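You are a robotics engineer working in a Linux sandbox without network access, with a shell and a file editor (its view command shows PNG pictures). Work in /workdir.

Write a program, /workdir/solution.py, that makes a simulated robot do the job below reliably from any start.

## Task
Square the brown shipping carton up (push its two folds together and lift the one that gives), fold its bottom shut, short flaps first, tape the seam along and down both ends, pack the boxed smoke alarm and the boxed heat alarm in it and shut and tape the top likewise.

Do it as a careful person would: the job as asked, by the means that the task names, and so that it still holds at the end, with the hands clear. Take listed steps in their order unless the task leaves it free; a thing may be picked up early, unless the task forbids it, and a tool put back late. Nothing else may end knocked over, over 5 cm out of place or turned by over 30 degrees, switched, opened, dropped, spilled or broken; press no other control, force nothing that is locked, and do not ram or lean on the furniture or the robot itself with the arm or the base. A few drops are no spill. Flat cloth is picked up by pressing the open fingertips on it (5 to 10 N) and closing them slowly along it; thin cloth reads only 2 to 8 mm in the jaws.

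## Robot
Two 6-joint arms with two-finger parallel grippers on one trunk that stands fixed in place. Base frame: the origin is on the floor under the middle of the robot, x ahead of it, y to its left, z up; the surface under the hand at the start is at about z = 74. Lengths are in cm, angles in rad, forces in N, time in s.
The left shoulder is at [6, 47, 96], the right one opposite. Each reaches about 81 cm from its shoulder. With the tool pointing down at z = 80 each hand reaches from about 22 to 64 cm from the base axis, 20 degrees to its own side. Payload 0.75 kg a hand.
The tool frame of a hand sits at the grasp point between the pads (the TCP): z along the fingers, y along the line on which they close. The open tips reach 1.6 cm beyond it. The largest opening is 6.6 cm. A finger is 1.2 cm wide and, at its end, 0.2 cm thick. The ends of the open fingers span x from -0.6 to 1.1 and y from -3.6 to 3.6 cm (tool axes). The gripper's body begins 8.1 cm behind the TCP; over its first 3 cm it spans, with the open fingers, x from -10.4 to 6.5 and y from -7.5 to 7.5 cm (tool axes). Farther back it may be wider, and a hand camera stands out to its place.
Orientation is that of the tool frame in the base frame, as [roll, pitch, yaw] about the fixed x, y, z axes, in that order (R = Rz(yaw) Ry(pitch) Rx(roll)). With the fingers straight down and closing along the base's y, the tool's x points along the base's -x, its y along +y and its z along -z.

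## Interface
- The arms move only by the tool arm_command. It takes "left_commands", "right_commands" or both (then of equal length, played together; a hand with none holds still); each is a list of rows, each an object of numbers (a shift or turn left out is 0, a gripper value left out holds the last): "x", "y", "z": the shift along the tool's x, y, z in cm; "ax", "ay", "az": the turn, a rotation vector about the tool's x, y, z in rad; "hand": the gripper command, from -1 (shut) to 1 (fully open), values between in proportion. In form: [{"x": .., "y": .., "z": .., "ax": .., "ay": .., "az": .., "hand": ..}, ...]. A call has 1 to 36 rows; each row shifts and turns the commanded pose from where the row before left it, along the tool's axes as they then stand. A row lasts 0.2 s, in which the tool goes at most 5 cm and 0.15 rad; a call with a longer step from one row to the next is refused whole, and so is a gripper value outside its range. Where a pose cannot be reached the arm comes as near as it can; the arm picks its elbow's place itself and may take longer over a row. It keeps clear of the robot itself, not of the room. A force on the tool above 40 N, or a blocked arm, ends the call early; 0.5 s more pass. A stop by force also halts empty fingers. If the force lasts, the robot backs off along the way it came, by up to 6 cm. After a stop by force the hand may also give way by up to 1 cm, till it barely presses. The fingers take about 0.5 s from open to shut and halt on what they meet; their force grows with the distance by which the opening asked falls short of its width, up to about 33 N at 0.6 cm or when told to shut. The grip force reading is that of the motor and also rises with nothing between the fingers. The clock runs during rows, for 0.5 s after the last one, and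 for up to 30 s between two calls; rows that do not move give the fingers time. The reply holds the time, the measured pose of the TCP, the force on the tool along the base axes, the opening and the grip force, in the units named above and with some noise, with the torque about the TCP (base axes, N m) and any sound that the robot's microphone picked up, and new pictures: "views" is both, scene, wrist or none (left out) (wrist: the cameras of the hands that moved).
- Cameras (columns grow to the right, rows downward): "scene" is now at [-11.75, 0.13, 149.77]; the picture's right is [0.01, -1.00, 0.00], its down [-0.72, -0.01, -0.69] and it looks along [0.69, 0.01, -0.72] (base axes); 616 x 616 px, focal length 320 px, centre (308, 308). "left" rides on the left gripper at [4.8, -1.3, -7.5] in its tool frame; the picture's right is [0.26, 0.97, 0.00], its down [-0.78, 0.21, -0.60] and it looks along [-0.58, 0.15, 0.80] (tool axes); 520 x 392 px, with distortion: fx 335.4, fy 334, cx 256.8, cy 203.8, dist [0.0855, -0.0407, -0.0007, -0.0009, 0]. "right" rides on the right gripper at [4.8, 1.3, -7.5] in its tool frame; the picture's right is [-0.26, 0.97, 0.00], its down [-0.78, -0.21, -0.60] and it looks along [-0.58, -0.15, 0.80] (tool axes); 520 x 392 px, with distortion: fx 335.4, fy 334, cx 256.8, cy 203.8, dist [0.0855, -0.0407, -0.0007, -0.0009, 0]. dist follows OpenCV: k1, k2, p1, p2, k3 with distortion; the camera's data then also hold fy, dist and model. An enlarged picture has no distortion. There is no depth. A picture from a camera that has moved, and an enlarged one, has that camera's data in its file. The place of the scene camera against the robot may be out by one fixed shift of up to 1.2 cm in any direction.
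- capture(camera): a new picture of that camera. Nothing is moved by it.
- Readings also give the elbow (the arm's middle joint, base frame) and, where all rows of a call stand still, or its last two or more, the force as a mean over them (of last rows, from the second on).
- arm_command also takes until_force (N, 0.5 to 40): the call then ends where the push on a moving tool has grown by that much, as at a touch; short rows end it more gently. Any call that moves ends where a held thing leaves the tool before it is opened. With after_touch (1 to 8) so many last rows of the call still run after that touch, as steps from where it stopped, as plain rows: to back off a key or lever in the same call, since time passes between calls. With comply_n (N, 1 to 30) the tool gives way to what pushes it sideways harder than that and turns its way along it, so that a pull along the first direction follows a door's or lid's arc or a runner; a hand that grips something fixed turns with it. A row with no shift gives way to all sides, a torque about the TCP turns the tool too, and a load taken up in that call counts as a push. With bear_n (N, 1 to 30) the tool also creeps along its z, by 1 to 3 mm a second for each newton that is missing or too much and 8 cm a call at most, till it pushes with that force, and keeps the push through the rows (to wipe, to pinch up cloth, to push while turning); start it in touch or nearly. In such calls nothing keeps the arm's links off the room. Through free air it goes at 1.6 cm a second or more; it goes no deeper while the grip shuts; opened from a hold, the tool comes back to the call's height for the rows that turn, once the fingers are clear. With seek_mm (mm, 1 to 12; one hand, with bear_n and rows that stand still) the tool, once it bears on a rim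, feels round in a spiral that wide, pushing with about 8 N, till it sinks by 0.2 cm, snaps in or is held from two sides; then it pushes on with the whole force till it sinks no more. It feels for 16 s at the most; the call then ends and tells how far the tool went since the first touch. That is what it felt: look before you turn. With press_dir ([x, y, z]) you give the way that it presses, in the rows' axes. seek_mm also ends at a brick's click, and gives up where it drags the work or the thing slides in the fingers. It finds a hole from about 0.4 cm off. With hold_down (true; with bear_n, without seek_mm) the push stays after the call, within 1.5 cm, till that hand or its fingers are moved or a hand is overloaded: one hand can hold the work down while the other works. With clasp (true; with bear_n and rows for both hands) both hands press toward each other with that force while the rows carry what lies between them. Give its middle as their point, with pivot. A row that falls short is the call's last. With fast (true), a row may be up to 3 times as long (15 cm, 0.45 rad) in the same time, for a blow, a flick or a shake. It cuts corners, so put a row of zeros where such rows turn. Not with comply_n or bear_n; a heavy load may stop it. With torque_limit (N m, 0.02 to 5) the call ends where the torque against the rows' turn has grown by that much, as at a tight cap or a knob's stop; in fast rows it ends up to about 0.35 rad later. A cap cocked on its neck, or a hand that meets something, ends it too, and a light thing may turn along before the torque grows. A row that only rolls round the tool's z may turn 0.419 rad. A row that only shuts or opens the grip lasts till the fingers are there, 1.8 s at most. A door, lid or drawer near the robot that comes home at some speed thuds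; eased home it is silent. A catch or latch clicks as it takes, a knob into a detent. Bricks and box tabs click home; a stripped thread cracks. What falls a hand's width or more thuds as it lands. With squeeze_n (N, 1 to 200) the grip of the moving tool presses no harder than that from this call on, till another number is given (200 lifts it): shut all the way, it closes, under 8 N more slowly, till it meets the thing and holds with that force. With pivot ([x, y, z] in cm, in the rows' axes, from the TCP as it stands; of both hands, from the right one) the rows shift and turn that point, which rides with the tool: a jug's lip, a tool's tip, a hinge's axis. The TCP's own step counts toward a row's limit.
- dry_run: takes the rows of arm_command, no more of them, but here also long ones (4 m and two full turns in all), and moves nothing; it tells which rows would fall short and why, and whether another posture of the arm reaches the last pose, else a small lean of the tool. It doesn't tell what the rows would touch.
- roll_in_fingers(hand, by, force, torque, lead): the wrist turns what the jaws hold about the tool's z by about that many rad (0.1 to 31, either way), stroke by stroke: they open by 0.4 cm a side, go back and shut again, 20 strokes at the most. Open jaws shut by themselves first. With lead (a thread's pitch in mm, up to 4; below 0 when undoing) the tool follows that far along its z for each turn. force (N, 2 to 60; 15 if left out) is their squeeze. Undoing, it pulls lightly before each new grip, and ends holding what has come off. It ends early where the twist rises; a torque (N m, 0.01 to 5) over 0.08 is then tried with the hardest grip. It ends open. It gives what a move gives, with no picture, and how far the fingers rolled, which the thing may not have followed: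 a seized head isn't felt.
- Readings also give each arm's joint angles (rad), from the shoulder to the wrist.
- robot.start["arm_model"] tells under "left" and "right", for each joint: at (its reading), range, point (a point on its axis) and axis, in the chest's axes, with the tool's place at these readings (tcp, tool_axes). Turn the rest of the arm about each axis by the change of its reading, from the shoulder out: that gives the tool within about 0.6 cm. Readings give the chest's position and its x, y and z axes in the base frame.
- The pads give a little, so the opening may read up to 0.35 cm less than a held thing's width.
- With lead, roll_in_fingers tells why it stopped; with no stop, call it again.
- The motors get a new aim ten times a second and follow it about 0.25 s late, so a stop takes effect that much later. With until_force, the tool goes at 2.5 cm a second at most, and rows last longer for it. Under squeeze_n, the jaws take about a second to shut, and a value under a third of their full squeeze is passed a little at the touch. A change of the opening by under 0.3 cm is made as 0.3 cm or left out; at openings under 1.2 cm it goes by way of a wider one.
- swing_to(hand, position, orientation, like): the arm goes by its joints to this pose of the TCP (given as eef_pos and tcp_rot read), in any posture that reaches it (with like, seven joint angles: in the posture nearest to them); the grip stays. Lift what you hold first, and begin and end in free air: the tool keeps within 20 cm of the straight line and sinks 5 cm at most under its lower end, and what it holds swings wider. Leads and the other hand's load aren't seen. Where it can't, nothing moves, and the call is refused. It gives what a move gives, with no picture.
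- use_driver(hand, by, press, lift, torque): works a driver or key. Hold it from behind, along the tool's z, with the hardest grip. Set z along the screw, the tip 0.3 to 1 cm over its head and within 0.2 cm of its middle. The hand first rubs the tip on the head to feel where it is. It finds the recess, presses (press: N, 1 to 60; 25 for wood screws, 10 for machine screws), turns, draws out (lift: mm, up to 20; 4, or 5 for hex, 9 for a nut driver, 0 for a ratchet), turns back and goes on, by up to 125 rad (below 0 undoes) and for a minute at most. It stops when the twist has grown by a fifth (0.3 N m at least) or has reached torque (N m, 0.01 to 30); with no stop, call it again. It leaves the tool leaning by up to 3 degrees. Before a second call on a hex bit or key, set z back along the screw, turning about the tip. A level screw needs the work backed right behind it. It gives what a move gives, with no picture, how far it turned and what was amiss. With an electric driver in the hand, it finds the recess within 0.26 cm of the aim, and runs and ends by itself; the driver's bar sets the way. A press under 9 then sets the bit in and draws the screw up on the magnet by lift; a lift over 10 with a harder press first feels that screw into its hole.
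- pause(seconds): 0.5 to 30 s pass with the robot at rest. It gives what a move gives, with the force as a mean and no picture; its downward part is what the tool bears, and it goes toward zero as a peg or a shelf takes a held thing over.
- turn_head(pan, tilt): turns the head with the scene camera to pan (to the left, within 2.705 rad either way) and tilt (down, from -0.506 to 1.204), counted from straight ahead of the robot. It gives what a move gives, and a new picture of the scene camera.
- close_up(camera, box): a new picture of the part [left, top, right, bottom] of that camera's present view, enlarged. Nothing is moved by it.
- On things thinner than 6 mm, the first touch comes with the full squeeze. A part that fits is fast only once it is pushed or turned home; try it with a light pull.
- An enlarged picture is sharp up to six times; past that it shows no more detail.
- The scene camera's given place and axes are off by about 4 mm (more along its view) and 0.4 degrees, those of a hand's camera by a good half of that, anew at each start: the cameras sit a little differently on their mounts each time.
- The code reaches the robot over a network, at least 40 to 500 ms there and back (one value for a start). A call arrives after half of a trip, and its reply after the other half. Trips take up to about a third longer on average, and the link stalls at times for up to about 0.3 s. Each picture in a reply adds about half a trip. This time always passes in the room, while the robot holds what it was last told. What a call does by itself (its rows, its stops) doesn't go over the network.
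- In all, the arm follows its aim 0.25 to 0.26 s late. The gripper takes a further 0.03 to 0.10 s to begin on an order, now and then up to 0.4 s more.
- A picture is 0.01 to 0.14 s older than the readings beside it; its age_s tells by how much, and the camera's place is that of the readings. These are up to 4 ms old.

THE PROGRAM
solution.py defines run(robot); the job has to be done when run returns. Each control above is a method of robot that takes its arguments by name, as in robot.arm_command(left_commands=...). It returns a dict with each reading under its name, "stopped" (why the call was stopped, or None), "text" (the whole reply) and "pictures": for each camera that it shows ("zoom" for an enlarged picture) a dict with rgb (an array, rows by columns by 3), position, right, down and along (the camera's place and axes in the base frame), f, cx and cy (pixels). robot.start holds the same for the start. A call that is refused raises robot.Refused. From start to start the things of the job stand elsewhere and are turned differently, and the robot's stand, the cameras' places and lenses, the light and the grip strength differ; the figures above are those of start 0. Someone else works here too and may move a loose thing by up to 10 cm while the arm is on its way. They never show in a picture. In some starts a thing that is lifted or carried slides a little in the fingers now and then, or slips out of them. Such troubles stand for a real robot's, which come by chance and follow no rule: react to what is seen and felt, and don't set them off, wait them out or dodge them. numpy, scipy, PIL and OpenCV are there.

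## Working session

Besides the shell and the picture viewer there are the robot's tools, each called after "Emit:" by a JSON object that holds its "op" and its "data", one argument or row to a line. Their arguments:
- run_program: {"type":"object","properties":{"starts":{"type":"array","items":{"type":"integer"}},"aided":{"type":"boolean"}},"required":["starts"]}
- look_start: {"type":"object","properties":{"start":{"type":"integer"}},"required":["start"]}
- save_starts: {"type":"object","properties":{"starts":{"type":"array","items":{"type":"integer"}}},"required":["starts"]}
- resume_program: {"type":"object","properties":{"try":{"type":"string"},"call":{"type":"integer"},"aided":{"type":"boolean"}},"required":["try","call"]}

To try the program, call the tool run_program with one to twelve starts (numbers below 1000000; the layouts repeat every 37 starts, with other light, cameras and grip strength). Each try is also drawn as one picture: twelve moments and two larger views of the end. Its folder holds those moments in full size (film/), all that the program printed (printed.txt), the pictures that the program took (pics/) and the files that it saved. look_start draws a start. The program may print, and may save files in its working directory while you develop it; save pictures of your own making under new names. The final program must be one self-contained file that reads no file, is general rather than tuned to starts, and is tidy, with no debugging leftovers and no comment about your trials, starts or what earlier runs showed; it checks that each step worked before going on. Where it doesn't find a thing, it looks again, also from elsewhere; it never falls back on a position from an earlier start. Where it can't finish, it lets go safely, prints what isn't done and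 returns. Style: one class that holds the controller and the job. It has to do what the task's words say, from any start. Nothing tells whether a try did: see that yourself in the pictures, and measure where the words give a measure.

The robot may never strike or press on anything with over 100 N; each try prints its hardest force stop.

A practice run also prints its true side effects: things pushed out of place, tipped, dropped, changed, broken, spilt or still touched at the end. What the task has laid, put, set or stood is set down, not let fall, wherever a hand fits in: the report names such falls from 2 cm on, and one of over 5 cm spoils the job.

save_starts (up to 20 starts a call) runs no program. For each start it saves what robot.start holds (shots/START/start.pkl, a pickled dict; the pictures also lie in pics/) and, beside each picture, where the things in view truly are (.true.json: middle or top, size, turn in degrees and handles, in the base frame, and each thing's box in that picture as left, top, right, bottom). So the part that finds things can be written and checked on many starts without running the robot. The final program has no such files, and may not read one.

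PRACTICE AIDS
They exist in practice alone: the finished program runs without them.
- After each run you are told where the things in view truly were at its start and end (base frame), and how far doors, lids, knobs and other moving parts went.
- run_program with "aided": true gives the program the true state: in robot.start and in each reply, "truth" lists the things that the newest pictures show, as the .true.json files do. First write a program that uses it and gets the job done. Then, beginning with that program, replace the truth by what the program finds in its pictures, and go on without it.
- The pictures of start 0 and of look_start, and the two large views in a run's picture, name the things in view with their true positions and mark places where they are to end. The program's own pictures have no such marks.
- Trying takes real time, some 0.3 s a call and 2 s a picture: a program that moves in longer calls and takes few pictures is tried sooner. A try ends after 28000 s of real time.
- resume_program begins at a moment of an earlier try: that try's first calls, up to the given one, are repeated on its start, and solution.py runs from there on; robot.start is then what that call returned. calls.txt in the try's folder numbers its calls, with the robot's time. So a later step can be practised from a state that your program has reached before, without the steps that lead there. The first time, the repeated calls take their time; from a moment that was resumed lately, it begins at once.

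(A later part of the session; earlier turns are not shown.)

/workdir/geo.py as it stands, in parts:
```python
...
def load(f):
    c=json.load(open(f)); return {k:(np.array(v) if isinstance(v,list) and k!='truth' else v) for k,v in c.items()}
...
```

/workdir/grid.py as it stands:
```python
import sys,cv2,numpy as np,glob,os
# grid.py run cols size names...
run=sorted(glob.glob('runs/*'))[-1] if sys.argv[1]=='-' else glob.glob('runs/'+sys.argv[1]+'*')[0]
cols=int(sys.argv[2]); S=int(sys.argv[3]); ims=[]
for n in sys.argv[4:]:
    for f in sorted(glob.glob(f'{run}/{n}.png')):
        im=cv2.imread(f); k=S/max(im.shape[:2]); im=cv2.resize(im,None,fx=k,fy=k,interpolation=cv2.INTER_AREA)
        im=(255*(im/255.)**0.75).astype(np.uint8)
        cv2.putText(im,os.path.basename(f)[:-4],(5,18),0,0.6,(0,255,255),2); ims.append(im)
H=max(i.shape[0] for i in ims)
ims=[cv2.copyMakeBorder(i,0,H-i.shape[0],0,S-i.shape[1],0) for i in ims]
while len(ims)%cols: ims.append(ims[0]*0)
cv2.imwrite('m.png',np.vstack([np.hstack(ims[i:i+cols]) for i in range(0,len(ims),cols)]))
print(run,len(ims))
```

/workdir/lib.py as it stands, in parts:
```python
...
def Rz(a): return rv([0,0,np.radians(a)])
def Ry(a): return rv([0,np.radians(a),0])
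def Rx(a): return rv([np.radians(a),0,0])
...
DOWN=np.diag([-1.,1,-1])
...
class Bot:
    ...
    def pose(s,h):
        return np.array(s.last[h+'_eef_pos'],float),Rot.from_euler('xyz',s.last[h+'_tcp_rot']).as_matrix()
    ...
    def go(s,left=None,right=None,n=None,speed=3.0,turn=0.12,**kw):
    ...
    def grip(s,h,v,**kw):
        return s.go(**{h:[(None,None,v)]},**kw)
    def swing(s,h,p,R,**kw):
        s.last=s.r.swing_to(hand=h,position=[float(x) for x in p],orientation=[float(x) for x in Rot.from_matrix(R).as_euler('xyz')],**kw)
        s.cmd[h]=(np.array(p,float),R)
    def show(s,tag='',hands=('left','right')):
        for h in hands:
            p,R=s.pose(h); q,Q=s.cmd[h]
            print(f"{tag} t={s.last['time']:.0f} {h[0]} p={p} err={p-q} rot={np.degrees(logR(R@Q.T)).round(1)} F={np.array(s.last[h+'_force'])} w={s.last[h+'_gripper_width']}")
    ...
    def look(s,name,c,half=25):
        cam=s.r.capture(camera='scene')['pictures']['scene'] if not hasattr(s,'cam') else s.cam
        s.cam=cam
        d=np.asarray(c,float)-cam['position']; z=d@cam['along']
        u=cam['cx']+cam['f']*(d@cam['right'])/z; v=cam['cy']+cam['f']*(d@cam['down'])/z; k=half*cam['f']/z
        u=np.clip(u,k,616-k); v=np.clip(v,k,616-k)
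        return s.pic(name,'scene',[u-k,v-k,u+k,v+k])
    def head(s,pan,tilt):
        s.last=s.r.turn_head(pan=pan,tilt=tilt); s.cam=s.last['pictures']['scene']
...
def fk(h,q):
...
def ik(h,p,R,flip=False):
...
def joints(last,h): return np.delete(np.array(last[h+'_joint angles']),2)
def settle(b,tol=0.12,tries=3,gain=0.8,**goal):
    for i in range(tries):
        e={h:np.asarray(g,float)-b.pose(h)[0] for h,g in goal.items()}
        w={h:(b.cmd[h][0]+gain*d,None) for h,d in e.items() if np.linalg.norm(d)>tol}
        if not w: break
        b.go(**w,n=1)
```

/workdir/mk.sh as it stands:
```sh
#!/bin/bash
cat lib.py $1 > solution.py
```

Emit:
{"op": "run_program", "data": {
  "starts": [0]
}}

```text
start 0: the program ran to its end; ended at 87 s after 66 calls; force stops 6, the hardest at 45 N; side effects: none; picture: runs/013_start0/film.png
truly, at the start (base frame, cm): boxed smoke alarm middle [31.4, 16.4, 79.2], turned 143.0 degrees; brown shipping carton inside top [33.3, -10.5, 82.8], turned -90.0 degrees; boxed heat alarm middle [49.1, 19.3, 79.2], turned 123.0 degrees; brown shipping carton left bottom flap middle [28.8, -7.0, 74.9], turned to 0.0 degrees (shut 90.0, open 0.0); brown shipping carton front bottom flap middle [28.4, -10.5, 74.2], turned to 0.0 degrees (shut 90.0, open 0.0); brown shipping carton left wall middle [39.0, -7.0, 74.9], turned to 2.0 degrees (shut 90.0, open 0.0); brown shipping carton back bottom flap middle [28.4, -27.5, 75.2], turned to 0.0 degrees (shut 90.0, open 0.0); brown shipping carton back wall middle [39.0, -27.5, 75.2], turned to 178.0 degrees (shut 90.0, open 0.0); brown shipping carton left top flap middle [49.2, -7.0, 74.9], turned to 0.0 degrees (shut 90.0, open 0.0); brown shipping carton front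 top flap middle [49.6, -10.5, 74.2], turned to 0.0 degrees (shut 90.0, open 0.0); brown shipping carton back top flap middle [49.6, -27.5, 75.2], turned to 0.0 degrees (shut 90.0, open 0.0)
truly, at the end (base frame, cm): boxed smoke alarm middle [31.6, 16.3, 79.2], turned 142.0 degrees; brown shipping carton inside top [33.3, -10.5, 82.8], turned -90.0 degrees; boxed heat alarm middle [49.1, 19.3, 79.2], turned 123.0 degrees; red tape gun middle [42.4, -53.8, 76.9], turned 5.0 degrees; brown shipping carton back top flap middle [49.6, -27.5, 75.2], turned to 0.0 degrees (shut 90.0, open 0.0); brown shipping carton back wall middle [39.0, -27.5, 75.2], turned to 178.0 degrees (shut 90.0, open 0.0); alarm cover middle [51.0, -75.5, 76.4], turned -65.0 degrees; brown shipping carton back bottom flap middle [28.4, -27.5, 75.2], turned to 0.0 degrees (shut 90.0, open 0.0); carton leaflet middle [76.9, -19.0, 87.3], turned -90.0 degrees; orange dust cap middle [38.5, -75.5, 75.0], turned -90.0 degrees; brown shipping carton front top flap middle [49.6, -10.5, 74.2], turned to 0.0 degrees (shut 90.0, open 0.0); brown shipping carton left bottom flap middle [28.8, -7.0, 74.9], turned to 0.0 degrees (shut 90.0, open 0.0); brown shipping carton left wall middle [39.0, -7.0, 74.9], turned to 2.0 degrees (shut 90.0, open 0.0); brown shipping carton left top flap middle [49.2, -7.0, 74.9], turned to 0.0 degrees (shut 90.0, open 0.0); brown shipping carton front bottom flap middle [28.4, -10.5, 74.2], turned to 0.0 degrees (shut 90.0, open 0.0); small circuit board middle [27.5, -77.9, 76.1], turned -90.0 degrees
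truly, parts that move: brown shipping carton left bottom flap turns from 90 (shut) to 0 (open) degrees: 0 at the start, 0 to 0 on the way, 0 at the end; brown shipping carton front bottom flap turns from 90 (shut) to 0 (open) degrees: 0 at the start, 0 to 0 on the way, 0 at the end; brown shipping carton left wall turns from 90 (shut) to 0 (open) degrees: 2 at the start, 2 to 2 on the way, 2 at the end; brown shipping carton back bottom flap turns from 90 (shut) to 0 (open) degrees: 0 at the start, 0 to 0 on the way, 0 at the end; brown shipping carton back wall turns from 90 (shut) to 0 (open) degrees: 178 at the start, 178 to 178 on the way, 178 at the end; brown shipping carton left top flap turns from 90 (shut) to 0 (open) degrees: 0 at the start, 0 to 0 on the way, 0 at the end; brown shipping carton front top flap turns from 90 (shut) to 0 (open) degrees: 0 at the start, 0 to 0 on the way, 0 at the end; brown shipping carton back top flap turns from 90 (shut) to 0 (open) degrees: 0 at the start, 0 to 0 on the way, 0 at the end
  STOP stopped in row 3 (left hand): the force on the tool passed its limit at 44 N (the readings are from after the stop); the commanded pose is now the measured one
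  STOP stopped in row 3 (right hand): the force on the tool passed its limit at 40 N (the readings are from after the stop); the commanded pose is now the measured one
  STOP stopped in row 3 (left hand): the force on the tool passed its limit at 41 N (the readings are from after the stop); the commanded pose is now the measured one
  STOP stopped in row 3 (left hand): the force on the tool passed its limit at 45 N (the readings are from after the stop); the commanded pose is now the measured one
  STOP stopped in row 3 (right hand): the force on the tool passed its limit at 41 N (the readings are from after the stop); the commanded pose is now the measured one
  STOP stopped in row 3 (right hand): the force on the tool passed its limit at 42 N (the readings are from after the stop); the commanded pose is now the measured one
```

```bash
cd /workdir; cat > fitk.py <<'E'
from lib import *
import glob
logs=[json.load(open(f)) for f in sorted(glob.glob('runs/*/log.json'))]
np.set_printoptions(precision=3)
for h in('left','right'):
    E=[];T=[];T2=[];W=[]
    for k,log in enumerate(logs):
      for l in log:
        if l['h']!=h: continue
        p,R,J,_,w=fk(h,l['q'])
        qc=ik(h,l['cp'],np.array(l['cR'])); q=ik(h,l['p'],np.array(l['R']))
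        E.append(qc-q); T.append(-J.T@np.r_[l['F'],l['T']]); W.append(k)
    E=np.array(E);T=np.array(T);W=np.array(W)
    for j in range(6):
        m=W==1
        k=np.polyfit(T[m,j],E[m,j],1); print(h,j,'K',(1/k[0]).round(1),'off',k[1].round(4),'res',np.std(E[m,j]-np.polyval(k,T[m,j])).round(4),'range',T[m,j].min().round(1),T[m,j].max().round(1),'K0',(T[m,j]@T[m,j]/(T[m,j]@E[m,j])).round(1))
E
python3 fitk.py
```

```text
left 0 K 75.8 off 0.0073 res 0.0122 range -1.8 2.7 K0 69.5
left 1 K 338.7 off 0.0105 res 0.0067 range -3.4 21.3 K0 280.1
left 2 K 438.6 off 0.0102 res 0.0078 range -4.3 16.8 K0 321.4
left 3 K 73.2 off -0.0022 res 0.0052 range -0.8 0.8 K0 74.7
left 4 K 186.0 off 0.0018 res 0.0074 range -3.7 5.3 K0 185.6
left 5 K 17.3 off 0.008 res 0.0057 range -0.1 0.1 K0 58.2
right 0 K 73.3 off -0.0007 res 0.0035 range -1.5 3.3 K0 73.5
right 1 K 279.2 off 0.0025 res 0.0052 range -0.1 17.6 K0 263.1
right 2 K 316.3 off 0.0046 res 0.0049 range -3.3 14.1 K0 272.5
right 3 K 73.7 off -0.0007 res 0.0056 range -0.5 1.0 K0 74.2
right 4 K 160.7 off 0.0041 res 0.0043 range -4.0 4.5 K0 153.7
right 5 K 10.8 off -0.0004 res 0.004 range -0.2 0.1 K0 10.7
```

```bash
cd /workdir
cat >> lib.py <<'E'
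KJ=np.array([74,270,280,74,160,11.])
def load(h,p,R,F,T=(0,0,0)):
    q=ik(h,p,R); J=fk(h,q)[2]
    return fk(h,q+J.T@np.r_[F,T]/KJ)[:2]
E
cat > e3.py <<'E'
def run(robot):
    b=Bot(robot)
    b.swing('left',[36,25,105],DOWN)
    X=39; C=np.array([-0.6,0,1.6])
    RL=Rx(-27)@Rz(-90)@DOWN; RR=Rx(27)@Rz(90)@DOWN
    def Lp(y,z,F=(0,0,0)): return load('left',np.array([X,y,z])-RL@C,RL,F)+(-1,)
    def Rp(y,z,F=(0,0,0)): return load('right',np.array([X,y,z])-RR@C,RR,F)+(-1,)
    def tip(h):
        p,R=b.pose(h); return p+R@C
    def rep(k):
        b.look('g%s'%k,[39,-19,80],30); T=b.truth
        print(k,tip('left'),tip('right'),b.last['left_force'],b.last['right_force'],T['left wall']['now'],T['brown shipping carton']['tilt'],b.last['stopped'])
        return T['left wall']['now']
    b.go(left=Lp(2.0,90),right=Rp(-40.5,90))
    b.go(left=Lp(2.0,76),right=Rp(-40.5,76))
    b.go(left=Lp(2.0,74.5,(0,0,-8)),right=Rp(-40.5,74.5,(0,0,-8)),n=3); rep('a')
    z0=tip('right')[2]-0.54; yl=tip('left')[1]
    for k,z in enumerate((0.95,0.8,1.1)):
        b.go(right=Rp(-40.5,z0+z)); settle(b,tol=0.06,right=Rp(-40.3,z0+z)[0])
        off=b.cmd['right'][0]-b.pose('right')[0]
        b.go(right=(b.cmd['right'][0]+[0,2,0],None),speed=0.7); rep('%db'%k)
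        y1,z1=tip('right')[1:]
        for j,(F,dz) in enumerate(((12,0.6),(18,1.0),(24,1.4),(24,2.5))):
            b.go(left=Lp(yl,74.5,(0,-F*0.6,-8)),right=Rp(y1,z1+dz,(0,F,0)),n=5)
            a=rep('%dc%d'%(k,j))
            if a>6: return
        b.go(left=Lp(yl,74.5,(0,0,-8)),right=Rp(y1,z1),n=5)
E
./mk.sh e3.py
```

```text
(no output)
```

Emit:
{"op": "run_program", "data": {
  "starts": [0],
  "aided": true
}}

```text
start 0: the program ran to its end; ended at 34 s after 35 calls; force stops 0; side effects: shipper is still touched; shipper right is still touched; shipper back is still touched; shipper left is still touched; picture: runs/014_start0/film.png
truly, at the start (base frame, cm): boxed smoke alarm middle [31.4, 16.4, 79.2], turned 143.0 degrees; brown shipping carton inside top [33.3, -10.5, 82.8], turned -90.0 degrees; boxed heat alarm middle [49.1, 19.3, 79.2], turned 123.0 degrees; brown shipping carton left bottom flap middle [28.8, -7.0, 74.9], turned to 0.0 degrees (shut 90.0, open 0.0); brown shipping carton front bottom flap middle [28.4, -10.5, 74.2], turned to 0.0 degrees (shut 90.0, open 0.0); brown shipping carton left wall middle [39.0, -7.0, 74.9], turned to 2.0 degrees (shut 90.0, open 0.0); brown shipping carton back bottom flap middle [28.4, -27.5, 75.2], turned to 0.0 degrees (shut 90.0, open 0.0); brown shipping carton back wall middle [39.0, -27.5, 75.2], turned to 178.0 degrees (shut 90.0, open 0.0); brown shipping carton left top flap middle [49.2, -7.0, 74.9], turned to 0.0 degrees (shut 90.0, open 0.0); brown shipping carton front top flap middle [49.6, -10.5, 74.2], turned to 0.0 degrees (shut 90.0, open 0.0); brown shipping carton back top flap middle [49.6, -27.5, 75.2], turned to 0.0 degrees (shut 90.0, open 0.0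)
truly, at the end (base frame, cm): brown shipping carton middle [38.6, -9.1, 74.3], turned -90.0 degrees; boxed smoke alarm middle [31.4, 16.4, 79.2], turned 143.0 degrees; brown shipping carton inside top [32.9, -9.1, 82.9], turned -90.0 degrees; boxed heat alarm middle [49.1, 19.3, 79.2], turned 123.0 degrees; brown shipping carton left wall middle [38.7, -5.4, 76.1], turned to 9.3 degrees (shut 90.0, open 0.0); brown shipping carton right wall middle [38.5, -29.5, 75.5], turned to 9.3 degrees (shut 90.0, open 0.0); brown shipping carton back wall middle [38.6, -25.9, 77.3], turned to 170.7 degrees (shut 90.0, open 0.0); brown shipping carton left top flap middle [48.9, -5.5, 76.1], turned to 0.0 degrees (shut 90.0, open 0.0); brown shipping carton right top flap middle [48.8, -29.5, 75.5], turned to 0.0 degrees (shut 90.0, open 0.0); brown shipping carton left bottom flap middle [28.4, -5.4, 76.1], turned to 0.0 degrees (shut 90.0, open 0.0); brown shipping carton right bottom flap middle [28.3, -29.4, 75.5], turned to 0.0 degrees (shut 90.0, open 0.0); red tape gun middle [42.4, -53.8, 76.9], turned 5.0 degrees; brown shipping carton front top flap middle [49.3, -9.1, 74.3], turned to 0.0 degrees (shut 90.0, open 0.0); brown shipping carton back top flap middle [49.2, -25.9, 77.3], turned to 0.0 degrees (shut 90.0, open 0.0); brown shipping carton back bottom flap middle [27.9, -25.8, 77.3], turned to 0.0 degrees (shut 90.0, open 0.0); brown shipping carton front bottom flap middle [28.0, -9.0, 74.3], turned to 0.0 degrees (shut 90.0, open 0.0)
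truly, parts that move: brown shipping carton left bottom flap turns from 90 (shut) to 0 (open) degrees: 0 at the start, 0 to 0 on the way, 0 at the end; brown shipping carton front bottom flap turns from 90 (shut) to 0 (open) degrees: 0 at the start, 0 to 0 on the way, 0 at the end; brown shipping carton left wall turns from 90 (shut) to 0 (open) degrees: 2 at the start, 2 to 9.3 on the way, 9.3 at the end; brown shipping carton back bottom flap turns from 90 (shut) to 0 (open) degrees: 0 at the start, 0 to 0 on the way, 0 at the end; brown shipping carton back wall turns from 90 (shut) to 0 (open) degrees: 178 at the start, 170.7 to 178 on the way, 170.7 at the end; brown shipping carton left top flap turns from 90 (shut) to 0 (open) degrees: 0 at the start, 0 to 0 on the way, 0 at the end; brown shipping carton front top flap turns from 90 (shut) to 0 (open) degrees: 0 at the start, 0 to 0 on the way, 0 at the end; brown shipping carton back top flap turns from 90 (shut) to 0 (open) degrees: 0 at the start, 0 to 0 on the way, 0 at the end
a [38.74  2.3  74.51] [ 39.09 -40.16  74.68] [-7.7, 9.1, 24.3] [-1.9, -3.3, 16.6] 2.0 0 None
0b [38.73  2.31 74.52] [ 39.23 -38.42  75.35] [-7.5, 10.3, 26.2] [6.5, -2.9, -6.2] 2.0 0 None
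0c0 [38.84  1.92 74.56] [ 38.79 -36.81  75.91] [5.5, -1.2, 12.9] [7.7, -2.5, -5.2] 2.0 0 None
0c1 [37.11  0.66 74.58] [ 38.15 -35.28  76.22] [-0.7, 0.8, 11.9] [7.2, -0.1, -7.9] 2.0 0 None
0c2 [36.96  0.49 74.56] [ 37.71 -34.3   76.75] [4.0, -0.2, 9.2] [7.3, 0.8, -7.5] 2.0 0 None
0c3 [36.92  0.46 74.56] [ 37.66 -34.26  77.82] [2.6, 0.5, 8.5] [4.5, -1.1, -6.7] 2.0 0 None
1b [37.54  1.08 74.55] [ 39.3  -38.87  74.93] [-5.1, -5.9, 18.2] [-1.0, -1.8, 3.9] 2.0 0 None
1c0 [38.55  1.98 74.58] [ 38.78 -37.77  75.15] [-0.1, 6.0, 13.3] [8.4, -6.9, -8.2] 2.0 0 None
1c1 [38.74  2.16 74.56] [ 38.62 -37.57  75.52] [-1.0, 11.0, 16.3] [7.3, -12.3, -7.0] 3.0 1 None
1c2 [38.83  2.18 74.54] [ 38.64 -37.49  76.09] [-2.8, 15.5, 17.1] [4.8, -18.3, -7.0] 5.9 0 None
1c3 [38.84  2.19 74.54] [ 38.58 -37.36  77.13] [-1.5, 14.3, 16.4] [2.7, -15.9, -6.9] 9.3 0 None
```

```bash
cd /workdir
cat > e3.py <<'E'
def run(robot):
    b=Bot(robot)
    b.swing('left',[36,25,105],DOWN)
    X=40; C=np.array([-0.6,0,1.6])
    def Lp(y,z,F=(0,0,0),t=27): R=Rx(-t)@Rz(-90)@DOWN; return load('left',np.array([X,y,z])-R@C,R,F)+(-1,)
    def Rp(y,z,F=(0,0,0),t=27): R=Rx(t)@Rz(90)@DOWN; return load('right',np.array([X,y,z])-R@C,R,F)+(-1,)
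    def tip(h):
        p,R=b.pose(h); return p+R@C
    def rep(k):
        b.look('g%s'%k,[39,-14,82],28); T=b.truth; c=T['brown shipping carton']
        print(k,tip('left'),tip('right'),b.last['right_force'],[T[n]['now'] for n in('left wall','right wall') if n in T][:1],c['centre'],c['tilt'])
    b.go(left=Lp(2.0,90),right=Rp(-40.5,90))
    b.go(left=Lp(2.0,76),right=Rp(-40.5,76))
    b.go(left=Lp(2.0,74.5,(0,0,-6)),right=Rp(-40.5,74.5,(0,0,-6)),n=3)
    yl=tip('left')[1]
    b.go(right=Rp(-40.5,76.5)); b.go(right=Rp(-40.5,74.75),speed=0.6)
    b.go(right=(b.cmd['right'][0]+[0,2,0],None),speed=0.7); rep('00')
    b.go(left=Lp(yl,74.5,(0,-8,-6)),right=Rp(-37.8,74.9,(0,18,0)),n=5); rep('01')
    b.go(right=Rp(-37.8,77.2,(0,18,0)),n=6); rep('02')
    yc=tip('right')[1]+17*np.cos(np.radians(9))
    for k,th in enumerate((20,35,50,70,90)):
        t=np.radians(th); r=17 if th<30 else 15.5
        b.go(left=Lp(yl,74.5,(0,0,-5),27+max(0,th-50)/2),right=Rp(yc-r*np.cos(t)+0.2,74+r*np.sin(t),(0,8 if th<30 else 0,0),min(50,20+th*0.7)),speed=1); rep('1%d'%k)
    b.go(right=Rp(yc-8,88,t=50),speed=1); rep('20')
    b.go(right=Rp(yc-16,92,t=50),speed=1); rep('21')
    robot.pause(seconds=10); rep('22')
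E
./mk.sh e3.py
```

```text
(no output)
```

Emit:
{"op": "run_program", "data": {
  "starts": [0],
  "aided": true
}}

```text
start 0: the program ran to its end; ended at 40 s after 29 calls; force stops 1, the hardest at 40 N; side effects: none; picture: runs/015_start0/film.png
truly, at the start (base frame, cm): boxed smoke alarm middle [31.4, 16.4, 79.2], turned 143.0 degrees; brown shipping carton inside top [33.3, -10.5, 82.8], turned -90.0 degrees; boxed heat alarm middle [49.1, 19.3, 79.2], turned 123.0 degrees; brown shipping carton left bottom flap middle [28.8, -7.0, 74.9], turned to 0.0 degrees (shut 90.0, open 0.0); brown shipping carton front bottom flap middle [28.4, -10.5, 74.2], turned to 0.0 degrees (shut 90.0, open 0.0); brown shipping carton left wall middle [39.0, -7.0, 74.9], turned to 2.0 degrees (shut 90.0, open 0.0); brown shipping carton back bottom flap middle [28.4, -27.5, 75.2], turned to 0.0 degrees (shut 90.0, open 0.0); brown shipping carton back wall middle [39.0, -27.5, 75.2], turned to 178.0 degrees (shut 90.0, open 0.0); brown shipping carton left top flap middle [49.2, -7.0, 74.9], turned to 0.0 degrees (shut 90.0, open 0.0); brown shipping carton front top flap middle [49.6, -10.5, 74.2], turned to 0.0 degrees (shut 90.0, open 0.0); brown shipping carton back top flap middle [49.6, -27.5, 75.2], turned to 0.0 degrees (shut 90.0, open 0.0)
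truly, at the end (base frame, cm): brown shipping carton middle [39.4, -8.3, 74.2], turned -92.0 degrees; boxed smoke alarm middle [30.7, 17.5, 79.2], turned 142.0 degrees; brown shipping carton inside top [33.6, -8.1, 82.8], turned -92.0 degrees; boxed heat alarm middle [49.1, 19.3, 79.2], turned 123.0 degrees; brown shipping carton left wall middle [39.5, -4.0, 78.0], turned to 23.9 degrees (shut 90.0, open 0.0); brown shipping carton left top flap middle [49.7, -4.4, 78.0], turned to 0.0 degrees (shut 90.0, open 0.0); brown shipping carton left bottom flap middle [29.3, -3.7, 78.0], turned to 0.0 degrees (shut 90.0, open 0.0); brown shipping carton front top flap middle [50.0, -8.7, 74.2], turned to 0.2 degrees (shut 90.0, open 0.0); brown shipping carton back wall middle [38.8, -23.8, 81.4], turned to 156.1 degrees (shut 90.0, open 0.0); brown shipping carton front bottom flap middle [28.7, -8.0, 74.2], turned to 0.7 degrees (shut 90.0, open 0.0); brown shipping carton back top flap middle [49.5, -24.2, 81.4], turned to 0.0 degrees (shut 90.0, open 0.0); brown shipping carton right bottom flap middle [28.4, -27.8, 77.6], turned to -0.0 degrees (shut 90.0, open 0.0); brown shipping carton back bottom flap middle [28.2, -23.5, 81.4], turned to 0.0 degrees (shut 90.0, open 0.0); red tape gun middle [42.4, -53.8, 76.9], turned 5.0 degrees; carton leaflet middle [76.9, -19.0, 87.3], turned -90.0 degrees; orange dust cap middle [38.5, -75.5, 75.0], turned -90.0 degrees
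truly, parts that move: brown shipping carton left bottom flap turns from 90 (shut) to 0 (open) degrees: 0 at the start, 0 to 0 on the way, 0 at the end; brown shipping carton front bottom flap turns from 90 (shut) to 0 (open) degrees: 0 at the start, 0 to 0.8 on the way, 0.7 at the end; brown shipping carton left wall turns from 90 (shut) to 0 (open) degrees: 2 at the start, 2 to 66.3 on the way, 23.9 at the end; brown shipping carton back bottom flap turns from 90 (shut) to 0 (open) degrees: 0 at the start, 0 to 0 on the way, 0 at the end; brown shipping carton back wall turns from 90 (shut) to 0 (open) degrees: 178 at the start, 113.7 to 178 on the way, 156.1 at the end; brown shipping carton left top flap turns from 90 (shut) to 0 (open) degrees: 0 at the start, 0 to 0 on the way, 0 at the end; brown shipping carton front top flap turns from 90 (shut) to 0 (open) degrees: 0 at the start, 0 to 0.3 on the way, 0.2 at the end; brown shipping carton back top flap turns from 90 (shut) to 0 (open) degrees: 0 at the start, 0 to 0 on the way, 0 at the end
00 [39.74  2.32 74.51] [ 40.31 -38.29  74.93] [3.1, -0.6, 0.8] [2.0] [38.9, -9.8, 74.2] 0
01 [40.23  2.24 74.55] [ 40.2  -37.49  74.92] [6.8, -17.1, -2.0] [2.0] [38.9, -9.0, 74.3] 0
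02 [40.82  2.79 74.57] [ 39.82 -36.79  76.86] [7.2, -13.1, -8.2] [8.5] [39.3, -8.4, 74.3] 0
10 [40.84  2.98 74.54] [ 39.91 -36.06  79.4 ] [3.8, -11.4, -4.5] [17.3] [39.3, -8.2, 74.3] 0
11 [40.86  3.09 74.55] [ 40.81 -34.62  82.84] [2.7, -13.4, 0.6] [29.8] [39.3, -8.2, 74.3] 0
12 [40.89  3.14 74.54] [ 41.25 -32.35  86.07] [-1.2, -15.0, 5.1] [43.3] [39.3, -8.2, 74.3] 1
13 [40.82  3.48 74.55] [ 41.67 -27.04  90.07] [-5.7, -15.0, 20.4] [66.3] [39.4, -8.1, 74.4] 1
  STOP stopped in row 6 (left hand): the force on the tool passed its limit at 40 N (the readings are from after the stop); the commanded pose is now the measured one
14 [40.84  3.42 74.57] [ 41.76 -21.74  90.81] [5.3, 1.4, -4.7] [53.5] [39.6, -7.9, 78.5] 19
20 [40.84  3.43 74.57] [ 40.29 -27.63  89.05] [1.1, 0.3, 2.7] [47.9] [39.4, -8.3, 76.0] 9
21 [40.84  3.44 74.58] [ 39.81 -35.47  91.88] [-0.1, 0.7, -6.2] [23.9] [39.4, -8.3, 74.2] 0
22 [40.84  3.44 74.58] [ 39.81 -35.47  91.88] [-0.1, 0.7, -6.2] [23.9] [39.4, -8.3, 74.2] 0
```

```bash
cd /workdir; python3 grid.py - 4 380 'g0[2]' 'g1?' 'g2[01]'
```

```text
runs/015_start0 8
```

View /workdir/m.png

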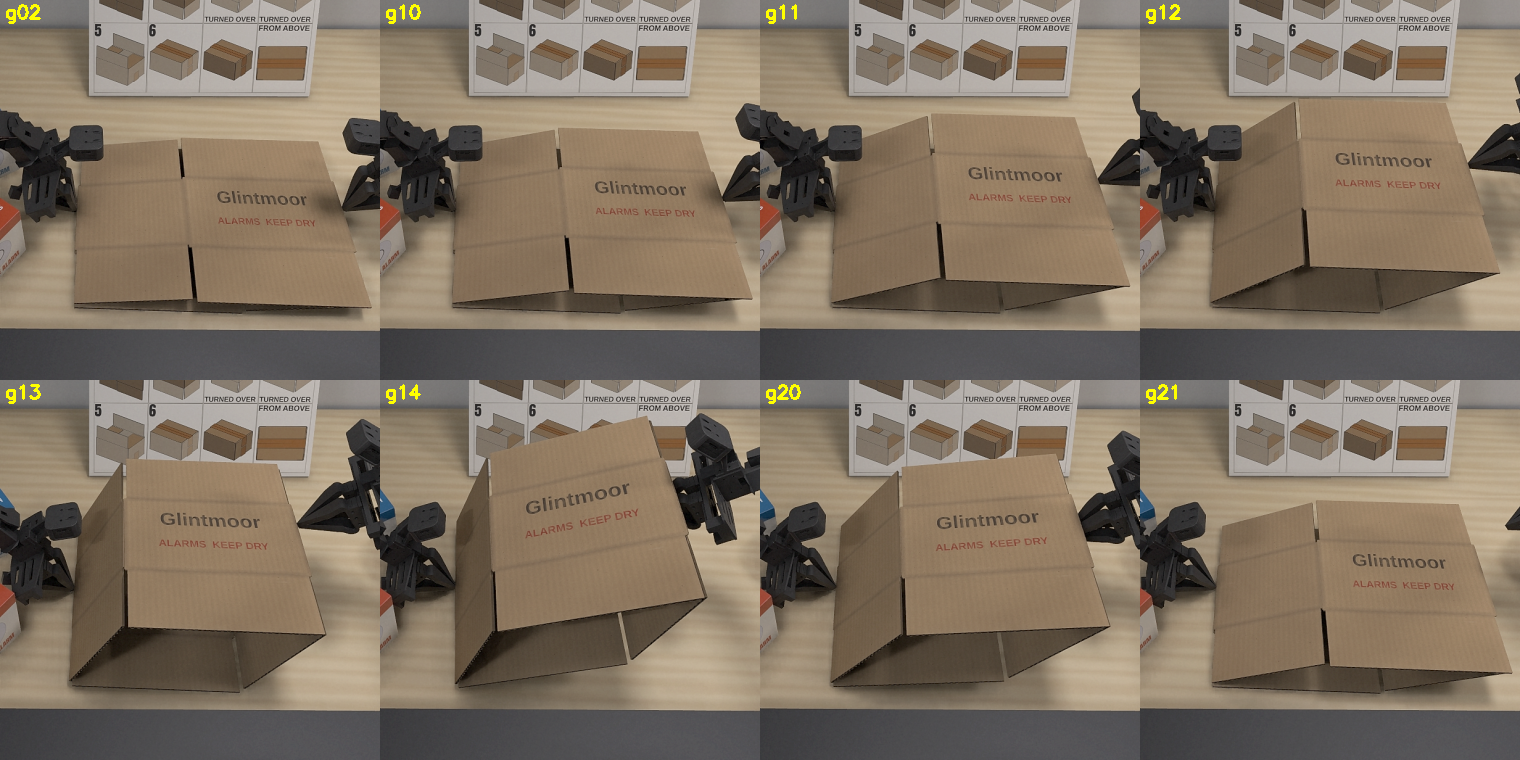

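```bash
cd /workdir
cat > e6.py <<'E'
def run(robot):
    b=Bot(robot)
    G=Rz(5); c=np.array([42.4,-53.8,76.9])
    gp=np.array([-4.6,-1.69,-0.2]); TR=Ry(-45)@DOWN      # tool in gun frame
    ROL=np.array([14.3,-5.15,0.1])
    g=c+G@gp
    b.head(-0.3,0.8)
    b.go(right=(g+[0,0,20],G@DOWN,1)); b.go(right=(g+[0,0,8],G@TR,0.5)); b.go(right=(g,None)); settle(b,right=g); b.show('a',['right'])
    b.look('g0',g+[5,0,2],18)
    b.grip('right',-1); b.show('a',['right'])
    b.go(right=(g+[0,0,14],None),speed=1.5)
    b.look('g1',g+[5,0,12],20); print(b.truth.get('red tape gun'))
    def GR(al): return Rx(-al)@np.column_stack([[0,0,-1],[0,-1,0],[-1,0,0]])
    def T(rol,al,F=(0,0,0)):
        G=GR(al); p=np.asarray(rol)+G@(gp-ROL); return load('right',p,G@TR,np.array(F)+[0,0,4],np.cross(np.asarray(rol)-p,F)/100)
    def rep(n,half=14):
        p,R=b.pose('right'); G=R@TR.T; rol=p+G@(ROL-gp)
        b.look(n,rol+[0,-2,3],half); t=b.truth.get('red tape gun',{})
        print(n,'rol',rol,'centre',p-G@gp,t.get('centre'),t.get('yaw'),t.get('tilt'),b.last['right_force'],b.last.get('sound'))
    b.go(right=([38,-35,108],None))
    p,R=T([39,-36,90],20); print(ik('right',p,R),joints(b.last,'right'))
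    b.go(right=(p,G@TR@Rz(-90))); b.go(right=(p,R)); print(joints(b.last,'right')); rep('g2',22)
    b.go(right=T([39,-36,78],20)); rep('g3')
    b.go(right=T([39,-36,76.3],20,(0,0,-5)),speed=0.5); rep('g4')
    b.go(right=T([39,-28,76.3],20,(0,0,-5)),speed=0.7); rep('g5')
    b.go(right=T([39,-20,76.3],20,(0,0,-5)),speed=0.7); rep('g6')
    b.go(right=T([39,-14,81],20),speed=0.7); rep('g7')
    print(b.last['text'])
E
./mk.sh e6.py
```

```text
(no output)
```

Emit:
{"op": "run_program", "data": {
  "starts": [0],
  "aided": true
}}

```text
start 0: the program ran to its end; ended at 38 s after 25 calls; force stops 0; side effects: sh gun is still touched; picture: runs/016_start0/film.png
truly, at the start (base frame, cm): boxed smoke alarm middle [31.4, 16.4, 79.2], turned 143.0 degrees; brown shipping carton inside top [33.3, -10.5, 82.8], turned -90.0 degrees; boxed heat alarm middle [49.1, 19.3, 79.2], turned 123.0 degrees; brown shipping carton left bottom flap middle [28.8, -7.0, 74.9], turned to 0.0 degrees (shut 90.0, open 0.0); brown shipping carton front bottom flap middle [28.4, -10.5, 74.2], turned to 0.0 degrees (shut 90.0, open 0.0); brown shipping carton left wall middle [39.0, -7.0, 74.9], turned to 2.0 degrees (shut 90.0, open 0.0); brown shipping carton back bottom flap middle [28.4, -27.5, 75.2], turned to 0.0 degrees (shut 90.0, open 0.0); brown shipping carton back wall middle [39.0, -27.5, 75.2], turned to 178.0 degrees (shut 90.0, open 0.0); brown shipping carton left top flap middle [49.2, -7.0, 74.9], turned to 0.0 degrees (shut 90.0, open 0.0); brown shipping carton front top flap middle [49.6, -10.5, 74.2], turned to 0.0 degrees (shut 90.0, open 0.0); brown shipping carton back top flap middle [49.6, -27.5, 75.2], turned to 0.0 degrees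 (shut 90.0, open 0.0)
truly, at the end (base frame, cm): brown shipping carton middle [39.0, -10.5, 74.2], turned -90.0 degrees; boxed smoke alarm middle [31.4, 16.4, 79.2], turned 143.0 degrees; brown shipping carton inside top [33.3, -10.5, 82.8], turned -90.0 degrees; boxed heat alarm middle [49.1, 19.3, 79.2], turned 123.0 degrees; red tape gun middle [38.5, -14.2, 95.8], turned -95.0 degrees; brown shipping carton left wall middle [39.0, -7.0, 74.9], turned to 2.0 degrees (shut 90.0, open 0.0); brown shipping carton left top flap middle [49.2, -7.0, 74.9], turned to 0.0 degrees (shut 90.0, open 0.0); brown shipping carton left bottom flap middle [28.8, -7.0, 74.9], turned to 0.0 degrees (shut 90.0, open 0.0); brown shipping carton front bottom flap middle [28.4, -10.5, 74.2], turned to 0.0 degrees (shut 90.0, open 0.0); brown shipping carton back wall middle [39.0, -27.5, 75.2], turned to 178.0 degrees (shut 90.0, open 0.0); brown shipping carton back top flap middle [49.6, -27.5, 75.2], turned to 0.0 degrees (shut 90.0, open 0.0); brown shipping carton back bottom flap middle [28.4, -27.5, 75.2], turned to 0.0 degrees (shut 90.0, open 0.0); carton leaflet middle [76.9, -19.0, 87.3], turned -90.0 degrees
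truly, parts that move: brown shipping carton left bottom flap turns from 90 (shut) to 0 (open) degrees: 0 at the start, 0 to 0 on the way, 0 at the end; brown shipping carton front bottom flap turns from 90 (shut) to 0 (open) degrees: 0 at the start, 0 to 0 on the way, 0 at the end; brown shipping carton left wall turns from 90 (shut) to 0 (open) degrees: 2 at the start, 2 to 2 on the way, 2 at the end; brown shipping carton back bottom flap turns from 90 (shut) to 0 (open) degrees: 0 at the start, 0 to 0 on the way, 0 at the end; brown shipping carton back wall turns from 90 (shut) to 0 (open) degrees: 178 at the start, 178 to 178 on the way, 178 at the end; brown shipping carton left top flap turns from 90 (shut) to 0 (open) degrees: 0 at the start, 0 to 0 on the way, 0 at the end; brown shipping carton front top flap turns from 90 (shut) to 0 (open) degrees: 0 at the start, 0 to 0 on the way, 0 at the end; brown shipping carton back top flap turns from 90 (shut) to 0 (open) degrees: 0 at the start, 0 to 0 on the way, 0 at the end
a t=11 r p=[ 38.01 -55.9   76.64] err=[ 0.05  0.89 -0.07] rot=[1.2 0.  0.1] F=[-4.5  3.6  3.9] w=4.99
a t=12 r p=[ 38.01 -55.99  76.59] err=[ 0.05  0.8  -0.12] rot=[ 0.8 -0.2  0.6] F=[-1.   1.4  4.5] w=2.32
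{'name': 'red tape gun', 'centre': [42.0, -53.6, 89.9], 'size': [30.7, 12.5, 5.8], 'yaw': 5.0, 'tilt': 1, 'foot_top_z': [86.6, 93.1], 'handles': [[32.9, -56.1, 90.0]]}
[ 0.78 -0.29  1.99 -0.84  1.13 -2.25] [ 0.55 -0.49  2.2  -0.45  0.78  0.67]
[ 0.77 -0.29  2.   -0.82  1.12 -2.23]
g2 rol [ 39.22 -35.41  90.23] centre [ 39.11 -35.93 105.42] [38.7, -35.9, 104.9] -90.0 91 [0.4, 0.4, 0.1] None
g3 rol [ 39.22 -35.5   78.18] centre [ 39.12 -35.85  93.37] [38.6, -35.9, 92.8] -91.0 91 [0.9, 1.8, 1.2] None
g4 rol [ 39.2  -35.43  76.45] centre [ 39.15 -35.78  91.64] [38.5, -35.8, 91.1] -92.0 91 [0.9, 1.3, 3.4] None
g5 rol [ 39.37 -28.67  76.63] centre [ 39.32 -28.34  91.82] [38.7, -28.4, 91.3] -91.0 90 [-3.7, -8.2, 3.7] None
g6 rol [ 39.59 -20.65  76.81] centre [ 39.46 -20.46  92.01] [38.8, -20.5, 91.5] -92.0 90 [-3.2, -8.0, 4.4] None
g7 rol [ 39.13 -13.97  81.1 ] centre [ 39.12 -14.17  96.3 ] [38.5, -14.2, 95.8] -95.0 90 [-4.6, -12.3, -5.9] None
time: 37.6
left_eef_pos: [31.97, 72.36, 105.42]
left_tcp_rot: [-3.124, -0.021, -3.14]
left_force: [0.4, 0.3, 0.2]
left_ft_torque: [-0.05, -0.03, -0.01]
left_gripper_width: 6.59
left_grasp_force: 0.0
left_joint angles: [-0.771, 0.03, 0.0, 1.553, -0.003, 1.585, -0.77]
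left_elbow: [10.91, 51.8, 125.8]
right_eef_pos: [39.34, -11.07, 100.1]
right_tcp_rot: [2.684, -0.739, 0.302]
right_force: [-4.6, -12.3, -5.9]
right_ft_torque: [0.26, -0.14, 0.19]
right_gripper_width: 2.24
right_grasp_force: 33.3
right_joint angles: [1.131, 0.367, 0.0, 1.492, -0.881, 1.3, -1.876]
right_elbow: [12.88, -32.19, 121.91]
right joints allow a turn about the tool's z of: [4.887, -1.047]
chest position: [-0.03, -0.02, 95.99]
chest axes: [[1.0, 0.0, -0.0001], [0.0, 1.0, 0.0], [0.0001, 0.0, 1.0]]
head pan, tilt: [-0.3, 0.801]
```

```bash
cd /workdir; python3 grid.py - 4 400 'g?'
```

```text
runs/016_start0 8
```

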